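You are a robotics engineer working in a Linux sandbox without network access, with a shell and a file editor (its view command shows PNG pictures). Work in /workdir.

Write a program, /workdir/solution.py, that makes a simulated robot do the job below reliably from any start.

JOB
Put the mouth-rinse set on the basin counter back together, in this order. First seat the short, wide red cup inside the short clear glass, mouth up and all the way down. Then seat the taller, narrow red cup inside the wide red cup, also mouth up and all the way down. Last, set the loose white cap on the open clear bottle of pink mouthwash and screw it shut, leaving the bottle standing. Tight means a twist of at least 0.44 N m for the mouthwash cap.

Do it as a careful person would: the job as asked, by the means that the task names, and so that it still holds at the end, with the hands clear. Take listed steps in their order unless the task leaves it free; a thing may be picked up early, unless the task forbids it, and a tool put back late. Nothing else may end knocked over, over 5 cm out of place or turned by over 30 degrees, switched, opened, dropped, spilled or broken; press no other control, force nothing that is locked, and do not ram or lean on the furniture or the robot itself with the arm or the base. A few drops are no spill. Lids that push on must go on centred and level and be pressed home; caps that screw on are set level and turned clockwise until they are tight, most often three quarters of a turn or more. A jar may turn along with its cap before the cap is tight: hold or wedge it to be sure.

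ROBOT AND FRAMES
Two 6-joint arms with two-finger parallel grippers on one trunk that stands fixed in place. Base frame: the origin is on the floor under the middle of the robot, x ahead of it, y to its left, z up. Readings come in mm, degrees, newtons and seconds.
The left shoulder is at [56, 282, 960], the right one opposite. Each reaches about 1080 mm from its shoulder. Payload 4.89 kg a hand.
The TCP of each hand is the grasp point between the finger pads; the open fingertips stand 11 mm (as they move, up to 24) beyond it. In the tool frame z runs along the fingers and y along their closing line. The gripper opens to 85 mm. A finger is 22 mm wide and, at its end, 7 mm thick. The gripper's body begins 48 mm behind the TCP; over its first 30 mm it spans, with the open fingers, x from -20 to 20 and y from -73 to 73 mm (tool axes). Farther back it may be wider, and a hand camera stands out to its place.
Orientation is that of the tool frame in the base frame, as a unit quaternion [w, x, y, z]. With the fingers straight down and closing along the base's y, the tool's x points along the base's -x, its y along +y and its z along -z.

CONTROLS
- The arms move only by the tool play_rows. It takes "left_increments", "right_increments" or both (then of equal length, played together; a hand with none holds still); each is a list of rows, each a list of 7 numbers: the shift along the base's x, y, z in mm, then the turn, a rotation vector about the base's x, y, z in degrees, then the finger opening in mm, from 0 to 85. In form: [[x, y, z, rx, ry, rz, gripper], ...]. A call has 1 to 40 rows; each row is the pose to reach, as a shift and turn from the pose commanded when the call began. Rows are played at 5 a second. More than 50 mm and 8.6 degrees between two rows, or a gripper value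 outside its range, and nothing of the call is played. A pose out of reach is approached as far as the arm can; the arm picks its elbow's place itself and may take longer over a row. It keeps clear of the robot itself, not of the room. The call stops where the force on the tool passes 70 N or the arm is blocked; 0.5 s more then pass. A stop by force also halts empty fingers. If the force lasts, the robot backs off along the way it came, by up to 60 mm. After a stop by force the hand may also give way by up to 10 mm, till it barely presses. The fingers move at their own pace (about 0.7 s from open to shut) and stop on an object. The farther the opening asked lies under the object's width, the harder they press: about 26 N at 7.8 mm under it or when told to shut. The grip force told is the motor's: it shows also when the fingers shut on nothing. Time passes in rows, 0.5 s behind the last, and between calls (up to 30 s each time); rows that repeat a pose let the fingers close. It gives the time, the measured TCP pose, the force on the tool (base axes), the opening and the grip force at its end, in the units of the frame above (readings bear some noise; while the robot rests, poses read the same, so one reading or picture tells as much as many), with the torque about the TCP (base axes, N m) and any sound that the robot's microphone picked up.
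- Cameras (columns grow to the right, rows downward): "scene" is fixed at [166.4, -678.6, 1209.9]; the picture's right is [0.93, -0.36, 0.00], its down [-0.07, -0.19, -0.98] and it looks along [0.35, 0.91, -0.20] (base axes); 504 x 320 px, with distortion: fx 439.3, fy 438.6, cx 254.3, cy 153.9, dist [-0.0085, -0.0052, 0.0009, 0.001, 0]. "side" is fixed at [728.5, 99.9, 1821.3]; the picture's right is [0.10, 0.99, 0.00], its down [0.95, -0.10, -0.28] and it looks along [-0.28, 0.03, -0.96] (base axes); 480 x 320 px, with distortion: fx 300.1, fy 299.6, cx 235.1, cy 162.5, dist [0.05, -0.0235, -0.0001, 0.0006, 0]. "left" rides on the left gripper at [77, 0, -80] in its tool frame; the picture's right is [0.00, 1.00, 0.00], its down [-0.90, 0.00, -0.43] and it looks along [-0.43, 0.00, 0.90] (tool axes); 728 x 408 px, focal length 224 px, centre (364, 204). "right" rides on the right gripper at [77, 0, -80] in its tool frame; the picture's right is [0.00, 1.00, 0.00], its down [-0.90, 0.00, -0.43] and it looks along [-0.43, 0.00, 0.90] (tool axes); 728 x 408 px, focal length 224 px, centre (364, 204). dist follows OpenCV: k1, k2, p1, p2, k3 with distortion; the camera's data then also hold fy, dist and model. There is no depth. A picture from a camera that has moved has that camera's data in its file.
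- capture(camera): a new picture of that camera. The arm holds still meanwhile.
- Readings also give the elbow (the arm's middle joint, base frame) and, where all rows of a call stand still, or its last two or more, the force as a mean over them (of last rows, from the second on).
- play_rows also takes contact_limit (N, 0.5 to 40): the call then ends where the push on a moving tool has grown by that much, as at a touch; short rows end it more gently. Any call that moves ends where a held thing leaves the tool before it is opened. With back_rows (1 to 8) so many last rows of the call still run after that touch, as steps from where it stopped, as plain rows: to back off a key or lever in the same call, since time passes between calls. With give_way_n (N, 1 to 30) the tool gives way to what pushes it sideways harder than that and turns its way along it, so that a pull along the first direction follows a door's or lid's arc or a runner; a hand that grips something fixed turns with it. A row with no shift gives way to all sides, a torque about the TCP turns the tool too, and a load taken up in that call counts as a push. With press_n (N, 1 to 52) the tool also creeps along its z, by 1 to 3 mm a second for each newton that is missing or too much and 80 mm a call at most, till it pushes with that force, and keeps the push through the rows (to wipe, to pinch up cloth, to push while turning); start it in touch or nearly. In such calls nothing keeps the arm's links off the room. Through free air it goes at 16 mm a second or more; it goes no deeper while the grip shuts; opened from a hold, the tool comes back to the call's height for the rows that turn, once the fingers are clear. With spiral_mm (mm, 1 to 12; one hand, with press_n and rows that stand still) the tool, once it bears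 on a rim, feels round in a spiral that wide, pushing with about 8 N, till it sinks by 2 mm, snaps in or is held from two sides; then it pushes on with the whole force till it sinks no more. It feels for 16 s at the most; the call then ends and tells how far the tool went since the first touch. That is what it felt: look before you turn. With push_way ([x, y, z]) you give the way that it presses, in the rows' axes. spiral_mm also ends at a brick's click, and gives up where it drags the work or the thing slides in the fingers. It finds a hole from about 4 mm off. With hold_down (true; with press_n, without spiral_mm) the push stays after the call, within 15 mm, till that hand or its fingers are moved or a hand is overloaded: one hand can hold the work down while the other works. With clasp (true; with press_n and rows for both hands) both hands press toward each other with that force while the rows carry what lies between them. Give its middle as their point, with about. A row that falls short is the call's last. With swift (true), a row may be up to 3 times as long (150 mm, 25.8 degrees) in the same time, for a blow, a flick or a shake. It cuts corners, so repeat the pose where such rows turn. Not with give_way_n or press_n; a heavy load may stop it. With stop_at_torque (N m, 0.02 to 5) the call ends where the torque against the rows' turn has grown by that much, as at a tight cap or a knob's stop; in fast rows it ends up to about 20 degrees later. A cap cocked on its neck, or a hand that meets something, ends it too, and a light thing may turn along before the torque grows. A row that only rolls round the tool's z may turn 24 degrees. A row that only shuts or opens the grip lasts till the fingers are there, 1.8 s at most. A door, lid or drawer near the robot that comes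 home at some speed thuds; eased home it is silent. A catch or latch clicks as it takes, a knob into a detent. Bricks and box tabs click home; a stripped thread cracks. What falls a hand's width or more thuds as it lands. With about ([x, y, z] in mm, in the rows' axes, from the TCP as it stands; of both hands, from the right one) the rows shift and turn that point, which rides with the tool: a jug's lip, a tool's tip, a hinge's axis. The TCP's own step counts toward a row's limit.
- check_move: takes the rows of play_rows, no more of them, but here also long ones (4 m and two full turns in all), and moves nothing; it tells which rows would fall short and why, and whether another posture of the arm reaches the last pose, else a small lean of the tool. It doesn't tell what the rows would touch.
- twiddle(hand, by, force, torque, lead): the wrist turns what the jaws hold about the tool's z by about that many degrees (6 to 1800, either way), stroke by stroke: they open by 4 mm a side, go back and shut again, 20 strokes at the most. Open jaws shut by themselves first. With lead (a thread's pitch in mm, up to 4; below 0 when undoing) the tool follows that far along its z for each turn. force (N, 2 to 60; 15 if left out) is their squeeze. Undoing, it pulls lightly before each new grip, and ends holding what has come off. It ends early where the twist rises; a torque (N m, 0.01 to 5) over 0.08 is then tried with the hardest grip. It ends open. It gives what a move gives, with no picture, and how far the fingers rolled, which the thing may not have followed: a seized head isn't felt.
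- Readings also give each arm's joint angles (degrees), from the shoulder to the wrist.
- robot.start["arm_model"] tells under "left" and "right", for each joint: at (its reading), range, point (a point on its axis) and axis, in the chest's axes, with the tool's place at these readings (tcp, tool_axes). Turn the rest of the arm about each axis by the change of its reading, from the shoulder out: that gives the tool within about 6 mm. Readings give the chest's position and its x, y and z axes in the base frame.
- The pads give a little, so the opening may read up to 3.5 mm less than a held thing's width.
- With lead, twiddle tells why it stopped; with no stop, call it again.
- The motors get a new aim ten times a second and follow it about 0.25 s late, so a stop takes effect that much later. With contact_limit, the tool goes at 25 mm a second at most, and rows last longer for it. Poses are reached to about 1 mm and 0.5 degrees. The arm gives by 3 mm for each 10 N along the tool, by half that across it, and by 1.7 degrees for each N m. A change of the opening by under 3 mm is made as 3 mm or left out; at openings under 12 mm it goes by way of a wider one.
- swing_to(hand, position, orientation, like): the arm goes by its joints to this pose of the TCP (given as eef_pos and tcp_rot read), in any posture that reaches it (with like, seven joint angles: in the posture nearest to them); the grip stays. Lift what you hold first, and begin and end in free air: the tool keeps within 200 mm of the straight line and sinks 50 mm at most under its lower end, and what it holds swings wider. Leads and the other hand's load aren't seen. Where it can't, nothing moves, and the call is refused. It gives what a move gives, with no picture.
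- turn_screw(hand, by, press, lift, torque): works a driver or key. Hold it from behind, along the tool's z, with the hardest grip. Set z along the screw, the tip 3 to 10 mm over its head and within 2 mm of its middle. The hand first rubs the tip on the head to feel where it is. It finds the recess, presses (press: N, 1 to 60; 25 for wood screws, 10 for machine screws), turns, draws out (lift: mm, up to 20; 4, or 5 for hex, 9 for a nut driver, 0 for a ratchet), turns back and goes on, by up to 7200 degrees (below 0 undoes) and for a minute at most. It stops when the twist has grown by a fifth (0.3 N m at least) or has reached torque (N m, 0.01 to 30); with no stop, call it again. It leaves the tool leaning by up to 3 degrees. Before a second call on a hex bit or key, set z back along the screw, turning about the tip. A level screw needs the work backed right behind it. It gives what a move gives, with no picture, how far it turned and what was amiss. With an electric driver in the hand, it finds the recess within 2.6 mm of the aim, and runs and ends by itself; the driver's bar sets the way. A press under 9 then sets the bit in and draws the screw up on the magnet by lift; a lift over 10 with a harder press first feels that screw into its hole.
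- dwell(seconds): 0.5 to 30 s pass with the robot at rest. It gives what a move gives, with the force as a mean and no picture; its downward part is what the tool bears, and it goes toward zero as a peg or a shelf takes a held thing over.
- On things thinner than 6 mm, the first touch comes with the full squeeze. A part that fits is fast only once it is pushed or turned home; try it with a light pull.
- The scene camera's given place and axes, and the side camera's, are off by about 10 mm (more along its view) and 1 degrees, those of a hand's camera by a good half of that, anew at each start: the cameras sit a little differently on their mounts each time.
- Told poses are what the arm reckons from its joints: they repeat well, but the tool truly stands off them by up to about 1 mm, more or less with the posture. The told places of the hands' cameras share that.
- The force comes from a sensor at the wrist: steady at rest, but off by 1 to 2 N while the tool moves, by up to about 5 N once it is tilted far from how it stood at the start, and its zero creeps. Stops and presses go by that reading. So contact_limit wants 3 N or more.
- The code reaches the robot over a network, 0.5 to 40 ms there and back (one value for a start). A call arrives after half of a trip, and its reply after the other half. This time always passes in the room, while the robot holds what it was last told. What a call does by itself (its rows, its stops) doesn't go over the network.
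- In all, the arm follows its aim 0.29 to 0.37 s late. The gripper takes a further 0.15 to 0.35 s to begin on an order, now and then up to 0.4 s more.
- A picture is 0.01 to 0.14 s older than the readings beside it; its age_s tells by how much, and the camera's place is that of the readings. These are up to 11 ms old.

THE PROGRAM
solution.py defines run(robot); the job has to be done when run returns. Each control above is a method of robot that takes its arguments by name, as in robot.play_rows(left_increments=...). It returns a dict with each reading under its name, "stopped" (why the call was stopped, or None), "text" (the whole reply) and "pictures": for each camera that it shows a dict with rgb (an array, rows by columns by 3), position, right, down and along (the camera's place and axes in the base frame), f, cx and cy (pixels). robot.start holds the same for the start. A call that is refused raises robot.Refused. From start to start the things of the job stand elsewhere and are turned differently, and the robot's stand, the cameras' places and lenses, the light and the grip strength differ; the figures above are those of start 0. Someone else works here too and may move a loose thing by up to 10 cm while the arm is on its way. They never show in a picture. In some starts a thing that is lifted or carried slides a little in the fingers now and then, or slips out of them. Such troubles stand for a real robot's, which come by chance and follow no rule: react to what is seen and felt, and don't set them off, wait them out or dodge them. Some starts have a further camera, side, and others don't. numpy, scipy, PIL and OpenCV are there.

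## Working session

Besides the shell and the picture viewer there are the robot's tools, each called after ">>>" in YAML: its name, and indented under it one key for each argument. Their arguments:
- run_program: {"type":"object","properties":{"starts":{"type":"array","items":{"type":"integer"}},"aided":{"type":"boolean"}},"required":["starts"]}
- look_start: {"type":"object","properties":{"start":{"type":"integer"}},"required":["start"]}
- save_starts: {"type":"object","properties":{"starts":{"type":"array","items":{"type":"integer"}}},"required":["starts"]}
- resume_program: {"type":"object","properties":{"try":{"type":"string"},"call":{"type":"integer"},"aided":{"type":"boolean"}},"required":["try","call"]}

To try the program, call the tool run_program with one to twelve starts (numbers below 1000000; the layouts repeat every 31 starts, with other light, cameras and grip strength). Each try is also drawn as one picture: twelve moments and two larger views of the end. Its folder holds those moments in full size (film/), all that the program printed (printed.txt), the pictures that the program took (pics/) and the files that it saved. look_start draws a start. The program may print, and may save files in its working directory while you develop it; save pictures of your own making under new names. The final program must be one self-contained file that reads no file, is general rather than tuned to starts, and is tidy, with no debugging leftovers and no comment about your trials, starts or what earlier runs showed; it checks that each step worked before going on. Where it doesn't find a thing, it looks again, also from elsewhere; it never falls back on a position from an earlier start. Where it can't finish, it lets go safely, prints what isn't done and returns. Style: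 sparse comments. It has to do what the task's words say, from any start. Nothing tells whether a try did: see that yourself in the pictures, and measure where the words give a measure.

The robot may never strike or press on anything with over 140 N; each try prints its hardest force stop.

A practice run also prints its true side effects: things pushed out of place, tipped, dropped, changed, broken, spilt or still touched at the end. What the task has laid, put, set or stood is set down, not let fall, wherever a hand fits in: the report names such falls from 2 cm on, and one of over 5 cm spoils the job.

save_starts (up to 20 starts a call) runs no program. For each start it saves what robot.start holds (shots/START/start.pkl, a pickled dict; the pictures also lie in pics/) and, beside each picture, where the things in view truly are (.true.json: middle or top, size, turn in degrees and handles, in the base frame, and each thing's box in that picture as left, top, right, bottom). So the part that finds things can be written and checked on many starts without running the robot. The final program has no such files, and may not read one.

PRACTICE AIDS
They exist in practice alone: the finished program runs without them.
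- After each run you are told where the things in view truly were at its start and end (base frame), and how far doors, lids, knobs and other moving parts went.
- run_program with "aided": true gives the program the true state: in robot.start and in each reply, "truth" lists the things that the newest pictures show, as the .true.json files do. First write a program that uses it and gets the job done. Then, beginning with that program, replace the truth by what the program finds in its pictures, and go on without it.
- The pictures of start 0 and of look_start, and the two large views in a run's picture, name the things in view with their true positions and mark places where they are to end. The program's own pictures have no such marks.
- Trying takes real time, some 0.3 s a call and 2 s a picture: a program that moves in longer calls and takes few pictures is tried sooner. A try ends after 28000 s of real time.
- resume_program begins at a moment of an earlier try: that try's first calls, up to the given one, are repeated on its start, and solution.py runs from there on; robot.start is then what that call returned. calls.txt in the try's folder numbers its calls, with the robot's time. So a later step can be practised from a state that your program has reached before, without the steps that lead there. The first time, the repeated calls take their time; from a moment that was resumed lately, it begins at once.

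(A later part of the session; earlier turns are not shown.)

>>> run_program:
  starts: [0,4,6,7]
  aided: true

```text
start 0: the program ran to its end; ended at 302 s after 186 calls; force stops 0; side effects: none; picture: runs/021_start0/film.png
truly, at the start (base frame, mm): wide rinse cup middle [457.0, 0.0, 849.0], turned -113.0 degrees; cup glass top [669.0, 32.0, 829.0], turned -151.0 degrees; tall rinse cup middle [370.0, -20.0, 858.0], turned 135.0 degrees; rinse cup top [457.0, 0.0, 828.0], turned -113.0 degrees; mouthwash bottle middle [780.0, 21.0, 922.0], turned -90.0 degrees; foam soap pump middle [823.0, -165.0, 980.0], slid to -0.0 (shut 0.0, open 7.0); foam soap pump collar middle [826.0, -162.0, 949.0], turned -90.0 degrees; short glass middle [669.0, 32.0, 857.0], turned -151.0 degrees; mouthwash cap middle [400.0, 150.0, 844.0], turned -90.0 degrees; foam soap dispenser middle [826.0, -162.0, 883.0], turned -90.0 degrees; sprayer head middle [417.0, 671.0, 1083.0], turned -128.0 degrees; faucet lever middle [790.0, 325.0, 928.0], turned to -0.0 degrees (shut 0.0, open 28.0); face wash pump middle [833.0, 120.0, 1021.0], slid to -0.0 (shut 0.0, open 8.0); face wash pump collar middle [837.0, 119.0, 989.0], turned -18.0 degrees; bathroom cleaner trigger middle [434.0, 691.0, 1075.0], turned to -0.0 degrees (shut 0.0, open 20.0)
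truly, at the end (base frame, mm): wide rinse cup middle [670.0, 31.0, 854.0], turned -114.0 degrees; cup glass top [669.0, 32.0, 829.0], turned -151.0 degrees; tall rinse cup middle [669.0, 33.0, 867.0], turned 135.0 degrees; rinse cup top [670.0, 31.0, 833.0], turned -114.0 degrees; mouthwash bottle middle [780.0, 22.0, 922.0], turned -90.0 degrees; faucet lever middle [790.0, 325.0, 928.0], turned to -0.0 degrees (shut 0.0, open 28.0); face wash pump middle [833.0, 120.0, 1021.0], slid to -0.0 (shut 0.0, open 8.0); face wash pump collar middle [837.0, 119.0, 989.0], turned -18.0 degrees; faucet temperature swivel middle [807.0, 325.0, 899.0], turned to -0.0 degrees (shut -45.0, open 45.0); mouthwash cap middle [780.0, 22.0, 1028.0], turned 39.0 degrees; lotion pump middle [816.0, 552.0, 1014.0], slid to -0.0 (shut 0.0, open 8.0); hand soap pump middle [706.0, 616.0, 1024.0], slid to -0.0 (shut 0.0, open 14.0); lotion pump collar middle [817.0, 557.0, 983.0], turned -38.0 degrees; short glass middle [669.0, 32.0, 857.0], turned -151.0 degrees; hand soap pump collar middle [712.0, 622.0, 984.0], turned -30.0 degrees; foam soap pump middle [823.0, -165.0, 980.0], slid to -0.0 (shut 0.0, open 7.0)
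truly, parts that move: foam soap pump slides from 0 (shut) to 7 (open) mm: -0 at the start, -0 to -0 on the way, -0 at the end; faucet lever turns from 0 (shut) to 28 (open) degrees: -0 at the start, -0 to -0 on the way, -0 at the end; face wash pump slides from 0 (shut) to 8 (open) mm: -0 at the start, -0 to -0 on the way, -0 at the end; bathroom cleaner trigger turns from 0 (shut) to 20 (open) degrees: -0 at the start, -0 to -0 on the way, -0 at the end; faucet temperature swivel turns from -45 (shut) to 45 (open) degrees: -0 at the start, -0 to -0 on the way, -0 at the end; drain lift rod slides from 0 (shut) to 22 (open) mm: -0 at the start, -0 to -0 on the way, -0 at the end; paper holder arm turns from 0 (shut) to 90 (open) degrees: 0 at the start, 0 to 0 on the way, 0 at the end; lotion pump slides from 0 (shut) to 8 (open) mm: -0 at the start, -0 to -0 on the way, -0 at the end
Looking again, since the wide cup is not where it was.
The cap is shut with 0.62 N m.

start 4: the program ran to its end; ended at 304 s after 188 calls; force stops 0; side effects: none; picture: runs/021_start4/film.png
truly, at the start (base frame, mm): wide rinse cup middle [442.0, -38.0, 849.0], turned -144.0 degrees; cup glass top [596.0, -64.0, 829.0], turned 29.0 degrees; tall rinse cup middle [355.0, -52.0, 858.0], turned 117.0 degrees; rinse cup top [442.0, -38.0, 828.0], turned -144.0 degrees; mouthwash bottle middle [780.0, -28.0, 922.0], turned -90.0 degrees; mouthwash cap middle [400.0, 100.0, 844.0], turned -90.0 degrees; face wash pump middle [833.0, 69.0, 1021.0], slid to -0.0 (shut 0.0, open 8.0); short glass middle [596.0, -64.0, 857.0], turned 29.0 degrees; face wash pump collar middle [837.0, 69.0, 989.0], turned -18.0 degrees
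truly, at the end (base frame, mm): wide rinse cup middle [593.0, -65.0, 854.0], turned -144.0 degrees; cup glass top [596.0, -64.0, 829.0], turned 29.0 degrees; tall rinse cup middle [596.0, -64.0, 867.0], turned 117.0 degrees; rinse cup top [593.0, -65.0, 833.0], turned -144.0 degrees; mouthwash bottle middle [783.0, -26.0, 922.0], turned -92.0 degrees; short glass middle [596.0, -64.0, 857.0], turned 29.0 degrees; faucet lever middle [790.0, 275.0, 928.0], turned to -0.0 degrees (shut 0.0, open 28.0); hand soap pump middle [706.0, 566.0, 1024.0], slid to -0.0 (shut 0.0, open 14.0); lotion pump middle [816.0, 502.0, 1014.0], slid to -0.0 (shut 0.0, open 8.0); faucet temperature swivel middle [807.0, 275.0, 899.0], turned to -0.0 degrees (shut -45.0, open 45.0); face wash pump middle [833.0, 69.0, 1021.0], slid to -0.0 (shut 0.0, open 8.0); hand soap pump collar middle [712.0, 572.0, 984.0], turned -30.0 degrees; lotion pump collar middle [817.0, 507.0, 983.0], turned -38.0 degrees; mouthwash cap middle [783.0, -26.0, 1028.0], turned 37.0 degrees; face wash pump collar middle [837.0, 69.0, 989.0], turned -18.0 degrees; sprayer head middle [418.0, 620.0, 1083.0], turned -128.0 degrees
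truly, parts that move: face wash pump slides from 0 (shut) to 8 (open) mm: -0 at the start, -0 to -0 on the way, -0 at the end; foam soap pump slides from 0 (shut) to 7 (open) mm: -0 at the start, -0 to -0 on the way, -0 at the end; faucet lever turns from 0 (shut) to 28 (open) degrees: -0 at the start, -0 to -0 on the way, -0 at the end; faucet temperature swivel turns from -45 (shut) to 45 (open) degrees: -0 at the start, -0 to -0 on the way, -0 at the end; flush lever turns from 0 (shut) to 30 (open) degrees: -0 at the start, -0 to -0 on the way, -0 at the end; paper holder arm turns from 0 (shut) to 90 (open) degrees: 0 at the start, 0 to 0 on the way, 0 at the end; drain lift rod slides from 0 (shut) to 22 (open) mm: -0 at the start, -0 to -0 on the way, -0 at the end; hand soap pump slides from 0 (shut) to 14 (open) mm: -0 at the start, -0 to -0 on the way, -0 at the end
Looking again, since the wide cup is not where it was.
The cap is shut with 0.60 N m.

start 6: the program ran to its end; ended at 267 s after 162 calls; force stops 0; side effects: none; picture: runs/021_start6/film.png
truly, at the start (base frame, mm): wide rinse cup middle [460.0, 45.0, 849.0], turned -46.0 degrees; cup glass top [644.0, -4.0, 829.0], turned 138.0 degrees; tall rinse cup middle [712.0, 91.0, 858.0], turned -85.0 degrees; rinse cup top [460.0, 45.0, 828.0], turned -46.0 degrees; mouthwash bottle middle [780.0, 11.0, 922.0], turned -90.0 degrees; mouthwash cap middle [400.0, 150.0, 844.0], turned -90.0 degrees; sprayer head middle [417.0, 671.0, 1083.0], turned -128.0 degrees; short glass middle [644.0, -4.0, 857.0], turned 138.0 degrees; faucet lever middle [790.0, 325.0, 928.0], turned to -0.0 degrees (shut 0.0, open 28.0); foam soap pump middle [823.0, -175.0, 980.0],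 slid to -0.0 (shut 0.0, open 7.0); hand soap pump middle [706.0, 616.0, 1024.0], slid to -0.0 (shut 0.0, open 14.0); face wash pump middle [833.0, 120.0, 1021.0], slid to -0.0 (shut 0.0, open 8.0); faucet temperature swivel middle [807.0, 325.0, 899.0], turned to -0.0 degrees (shut -45.0, open 45.0); foam soap pump collar middle [826.0, -172.0, 949.0], turned -90.0 degrees; face wash pump collar middle [837.0, 119.0, 989.0], turned -18.0 degrees; hand soap pump collar middle [712.0, 622.0, 984.0], turned -30.0 degrees
truly, at the end (base frame, mm): wide rinse cup middle [644.0, -4.0, 854.0], turned -45.0 degrees; cup glass top [644.0, -4.0, 829.0], turned 138.0 degrees; tall rinse cup middle [646.0, -6.0, 867.0], turned -85.0 degrees; rinse cup top [644.0, -4.0, 833.0], turned -45.0 degrees; mouthwash bottle middle [779.0, 15.0, 922.0], turned -91.0 degrees; faucet lever middle [790.0, 325.0, 928.0], turned to -0.0 degrees (shut 0.0, open 28.0); face wash pump middle [833.0, 120.0, 1021.0], slid to -0.0 (shut 0.0, open 8.0); face wash pump collar middle [837.0, 119.0, 989.0], turned -18.0 degrees; faucet temperature swivel middle [807.0, 325.0, 899.0], turned to -0.0 degrees (shut -45.0, open 45.0); mouthwash cap middle [779.0, 15.0, 1028.0], turned 38.0 degrees; short glass middle [644.0, -4.0, 857.0], turned 138.0 degrees; lotion pump middle [816.0, 552.0, 1014.0], slid to -0.0 (shut 0.0, open 8.0); hand soap pump middle [706.0, 616.0, 1024.0], slid to -0.0 (shut 0.0, open 14.0); lotion pump collar middle [817.0, 557.0, 983.0], turned -38.0 degrees; hand soap pump collar middle [712.0, 622.0, 984.0], turned -30.0 degrees; foam soap pump middle [823.0, -175.0, 980.0], slid to -0.0 (shut 0.0, open 7.0)
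truly, parts that move: faucet lever turns from 0 (shut) to 28 (open) degrees: -0 at the start, -0 to -0 on the way, -0 at the end; foam soap pump slides from 0 (shut) to 7 (open) mm: -0 at the start, -0 to -0 on the way, -0 at the end; hand soap pump slides from 0 (shut) to 14 (open) mm: -0 at the start, -0 to -0 on the way, -0 at the end; face wash pump slides from 0 (shut) to 8 (open) mm: -0 at the start, -0 to -0 on the way, -0 at the end; faucet temperature swivel turns from -45 (shut) to 45 (open) degrees: -0 at the start, -0 to -0 on the way, -0 at the end; drain lift rod slides from 0 (shut) to 22 (open) mm: -0 at the start, -0 to -0 on the way, -0 at the end; lotion pump slides from 0 (shut) to 8 (open) mm: -0 at the start, -0 to -0 on the way, -0 at the end
The cap is shut with 0.63 N m.

start 7: the program ran to its end; ended at 469 s after 273 calls; force stops 0; side effects: none; picture: runs/021_start7/film.png
truly, at the start (base frame, mm): wide rinse cup middle [403.0, 9.0, 849.0], turned -158.0 degrees; cup glass top [691.0, 37.0, 829.0], turned -176.0 degrees; tall rinse cup middle [611.0, 17.0, 858.0], turned 7.0 degrees; rinse cup top [403.0, 9.0, 828.0], turned -158.0 degrees; mouthwash bottle middle [780.0, 27.0, 922.0], turned -90.0 degrees; mouthwash cap middle [400.0, 150.0, 844.0], turned -90.0 degrees
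truly, at the end (base frame, mm): wide rinse cup middle [692.0, 39.0, 854.0], turned 156.0 degrees; cup glass top [691.0, 37.0, 829.0], turned -176.0 degrees; tall rinse cup middle [691.0, 36.0, 867.0], turned 32.0 degrees; rinse cup top [692.0, 39.0, 833.0], turned 156.0 degrees; mouthwash bottle middle [778.0, 29.0, 922.0], turned -91.0 degrees; faucet lever middle [790.0, 325.0, 928.0], turned to -0.0 degrees (shut 0.0, open 28.0); face wash pump middle [833.0, 120.0, 1021.0], slid to -0.0 (shut 0.0, open 8.0); face wash pump collar middle [837.0, 119.0, 989.0], turned -18.0 degrees; mouthwash cap middle [778.0, 29.0, 1028.0], turned 79.0 degrees; faucet temperature swivel middle [807.0, 325.0, 899.0], turned to -0.0 degrees (shut -45.0, open 45.0); lotion pump middle [816.0, 552.0, 1014.0], slid to -0.0 (shut 0.0, open 8.0); hand soap pump middle [706.0, 616.0, 1024.0], slid to -0.0 (shut 0.0, open 14.0); lotion pump collar middle [817.0, 557.0, 983.0], turned -38.0 degrees; hand soap pump collar middle [712.0, 622.0, 984.0], turned -30.0 degrees; foam soap pump middle [823.0, -159.0, 980.0], slid to -0.0 (shut 0.0, open 7.0); short glass middle [691.0, 37.0, 857.0], turned -176.0 degrees
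truly, parts that move: bathroom cleaner trigger turns from 0 (shut) to 20 (open) degrees: -0 at the start, -0 to -0 on the way, -0 at the end; face wash pump slides from 0 (shut) to 8 (open) mm: -0 at the start, -0 to -0 on the way, -0 at the end; foam soap pump slides from 0 (shut) to 7 (open) mm: -0 at the start, -0 to -0 on the way, -0 at the end; faucet lever turns from 0 (shut) to 28 (open) degrees: -0 at the start, -0 to -0 on the way, -0 at the end; faucet temperature swivel turns from -45 (shut) to 45 (open) degrees: -0 at the start, -0 to -0 on the way, -0 at the end; paper holder arm turns from 0 (shut) to 90 (open) degrees: 0 at the start, 0 to 0 on the way, 0 at the end; hand soap pump slides from 0 (shut) to 14 (open) mm: -0 at the start, -0 to -0 on the way, -0 at the end; lotion pump slides from 0 (shut) to 8 (open) mm: -0 at the start, -0 to -0 on the way, -0 at the end
Looking again, since the wide cup is not where it was.
Looking again, since the thing in the hand slipped out.
Looking again, since the fingers missed the cap.
The cap is shut with 0.62 N m.
```

```bash
cd /workdir; cut -c1-200 runs/021_start7/dev.txt | sed 's/  */ /g' | grep -v 'in_place True' | sed -n '18,200p'
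```

```text
 [91] r [689.8, 36.3, 904.7] F [0.3, 0.0, 2.2] Tz 0.01 op 19.2 85.3 row 29 (right hand): the force on the tool changed by as much as
150s [93] #34 nest tall cup [689.9 36. 866.4] t0 s0.00 err [-1.1 0. -0.6] t0
163s [104] #37 seated True glass [689.8 37.2 856. ] t0 s0.50 err [-1.2 0.2 -1. ] t0
172s [111] #40 measure_bottle bottle [780. 27.1 922.3] t0 s0.57 err [-0. 0.1 0.3] t0
 [119] r [398.7, 149.6, 850.6] F [0.0, 0.0, 1.1] Tz 0.0 op 66.4 85.3 
183s [119] #42 reach_for cap [399.6 149.9 843.5] t0 s0.82 err [-0.4 -0.1 -0.5] t0 | yaw 15 lean 5
 SLID [124] [-0.6 0.5 5.9] [-96.5 87.1 201.6] tilt 115
 [124] r [516.5, 107.8, 957.9] F [0.1, -0.2, 0.6] Tz 0.0 op 0.0 85.3 row 4 (right hand): the held thing left the tool; the commanded heard: thud, thud [577.0, 237.0, 765.0] 115 -152.0 [780.0, 27.0,
190s [124] #43 set_cap ! cap [399.6 149.9 843.5] t0 s0.82 err [-177.4 -87.1 78.5] t115
Looking again, since the thing in the hand slipped out.
196s [129] #45 capped False cap [399.6 149.9 843.5] t0 s0.82 err [-177.4 -87.1 78.5] t115
225s [145] #51 inspect True cap [632.8 335.5 738.9] t33 s0.56 err [ 1.8 -2.5 14.9] t172
225s [145] #51 find cap [632.8 335.5 738.9] t33 s0.56 err [ 1.8 -2.5 14.9] t172
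 [148] r [622.0, 335.3, 758.2] F [-0.4, 0.9, 0.9] Tz -0.11 op 61.2 85.3 
239s [149] #51 stand_up ! cap [632.8 335.5 738.9] t33 s0.56 err [-20.2 -10.5 5.9] t155
Looking again, since the fingers missed the cap.
250s [156] #53 capped False cap [632.8 335.5 738.9] t33 s0.56 err [-32.2 29.5 19.9] t68
264s [165] #56 inspect True cap [666. 305.7 718. ] t68 s0.63 err [ 1. -0.3 -1. ] t68
264s [165] #56 find cap [666. 305.7 718. ] t68 s0.63 err [ 1. -0.3 -1. ] t68
 [169] r [654.9, 305.7, 736.8] F [-0.4, 0.8, 1.3] Tz -0.09 op 61.2 85.3 
 [175] r [417.9, 158.3, 859.5] F [1.7, -2.1, 3.9] Tz -0.36 op 39.6 85.3 row 18 (right hand): the force on the tool changed by as much as
301s [177] #56 put_down 
313s [185] #60 inspect True cap [398.4 151.6 843.5] t0 s0.53 err [-0.6 0.6 -0.5] t0
313s [185] #60 stand_up cap [398.4 151.6 843.5] t0 s0.53 err [-0.6 0.6 -0.5] t0
327s [192] #63 measure_bottle bottle [780. 27.3 922. ] t0 s0.56 err [ 0. 0.3 -0. ] t0
 [200] r [398.1, 150.9, 850.6] F [0.1, -0.3, 0.7] Tz 0.0 op 66.4 85.3 
338s [200] #65 reach_for cap [398. 151. 843.5] t0 s0.82 err [-1. 0. -0.5] t0 | yaw 15 lean 5
350s [208] #67 follow_load [0.7 0. 7.1] t0 err [-0.8 -0.6 -1.2] t1
352s [210] #68 follow_load [0.7 0. 7.1] t0 err [-0.9 -0. -0.9] t0
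 [212] r [779.8, 27.6, 1037.0] F [-0.3, 0.2, 1.8] Tz 0.0 op 42.0 85.3 row 15 (right hand): the force on the tool changed by as much as [780.0, 28.0, 1031.0] 1 -22.0 [779.0, 29.0, 923.0] 1 -90.0
360s [214] #68 set_cap cap [398. 151. 843.5] t0 s0.82 err [-380. 122. -187.5] t0
365s [218] #70 capped True cap [ 778.4 29.5 1029.5] t2 s0.51 err [ 0.4 0.5 -1.5] t0
 [225] l [784.6, 29.2, 949.0] F [0.0, 0.1, 0.6] Tz 0.02 op 70.8 85.3 [778.0, 29.0, 1031.0] 0 -22.0 [778.0, 29.0, 922.0] 0 -90.0
382s [226] #70 hold_bottle 
387s [230] #72 capped True cap [ 777.8 29.5 1029.9] t1 s0.54 err [-0.2 0.5 -1.1] t0
 [231] r [767.0, 25.0, 1083.6] F [0.4, 0.4, 1.2] Tz 0.0 op 59.6 76.9 [778.0, 29.0, 1031.0] 0 -22.0 [778.0, 29.0, 923.0] 0 -90.0
 [232] r [777.6, 29.5, 1065.3] F [0.2, -0.3, 1.2] Tz 0.01 op 59.6 76.9 [778.0, 29.0, 1031.0] 0 -22.0 [778.0, 29.0, 922.0] 0 -90.0
 [233] r [777.8, 29.7, 1038.0] F [-0.1, 0.1, 0.6] Tz 0.01 op 59.6 76.9 [778.0, 29.0, 1031.0] 0 -22.0 [778.0, 29.0, 922.0] 0 -90.0
 [234] r [778.2, 29.4, 1038.3] F [0.3, -0.2, 0.7] Tz 0.01 op 42.0 76.9 [778.0, 29.0, 1031.0] 0 -22.0 [778.0, 29.0, 922.0] 0 -90.0
 [235] r [778.0, 29.2, 1037.3] F [0.2, -0.3, 5.9] Tz 0.03 op 42.0 76.9 [778.0, 29.0, 1030.0] 0 -112.0 [778.0, 29.0, 922.0] 0 -90.0
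 [236] r [778.0, 29.2, 1037.3] F [0.0, 0.1, 1.3] Tz 0.0 op 55.6 76.9 [778.0, 29.0, 1030.0] 0 -111.0 [778.0, 29.0, 923.0] 0 -90.0
 [237] r [777.7, 29.6, 1035.4] F [0.2, -0.4, 0.5] Tz -0.01 op 55.6 76.9 [778.0, 29.0, 1030.0] 0 -111.0 [778.0, 29.0, 923.0] 0 -90.0
 [238] r [778.1, 29.4, 1035.6] F [0.5, -0.4, 0.5] Tz 0.0 op 41.2 76.9 [778.0, 29.0, 1030.0] 0 -111.0 [778.0, 29.0, 923.0] 0 -90.0
 [239] r [777.9, 29.2, 1034.5] F [1.9, 0.1, 4.6] Tz 0.03 op 41.2 76.9 [778.0, 29.0, 1029.0] 0 159.0 [778.0, 29.0, 923.0] 0 -90.0
 [240] r [778.0, 29.2, 1034.5] F [0.2, -0.1, 0.8] Tz -0.01 op 56.0 76.9 [778.0, 29.0, 1029.0] 0 159.0 [778.0, 29.0, 922.0] 0 -90.0
 [241] r [777.9, 30.0, 1035.5] F [0.2, -0.5, 0.6] Tz 0.0 op 56.0 76.9 [778.0, 29.0, 1029.0] 0 159.0 [778.0, 29.0, 922.0] 0 -90.0
 [242] r [778.0, 29.8, 1035.8] F [1.3, -1.0, 0.5] Tz 0.01 op 42.0 76.9 [778.0, 29.0, 1029.0] 0 159.0 [778.0, 29.0, 923.0] 0 -90.0
 [243] r [778.1, 29.2, 1034.8] F [0.1, 0.0, 0.8] Tz -0.38 op 42.0 76.9 row 20 (right hand): the torque grew by the amount asked; the co [778.0, 29.0, 1028.0] 0 88.0 [778.0, 29.0, 923.0] 0 -90.0
 [244] r [778.1, 29.1, 1034.8] F [0.1, -0.9, 0.8] Tz 0.34 op 42.0 76.9 [778.0, 29.0, 1028.0] 0 86.0 [778.0, 29.0, 923.0] 0 -91.0
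 [245] r [778.1, 29.2, 1034.8] F [-0.3, -0.7, 1.0] Tz 0.44 op 42.0 76.9 [778.0, 29.0, 1028.0] 0 83.0 [778.0, 29.0, 923.0] 0 -91.0
 [246] r [778.2, 29.2, 1034.8] F [0.1, -0.4, 1.0] Tz 0.52 op 42.0 76.9 [778.0, 29.0, 1028.0] 0 81.0 [778.0, 29.0, 923.0] 0 -92.0
 [247] r [778.2, 29.2, 1034.8] F [-0.2, -0.4, 1.0] Tz 0.63 op 42.0 76.9 [778.0, 29.0, 1028.0] 0 78.0 [778.0, 29.0, 923.0] 0 -92.0
430s [247] #72 tighten 0.62 cap [ 777.8 29.5 1029.9] t1 s0.54 err [-0.2 0.5 1.9] t0
444s [255] #72 withdraw 
449s [259] #74 capped True cap [ 777.6 29.1 1027. ] t1 s0.53 err [-0.4 0.1 -1. ] t0
The cap is shut with 0.62 N m.
464s [270] #77 seated True glass [689.8 36.9 856. ] t0 s0.47 err [-1.2 -0.1 -1. ] t0
464s [270] #77 withdraw 
```

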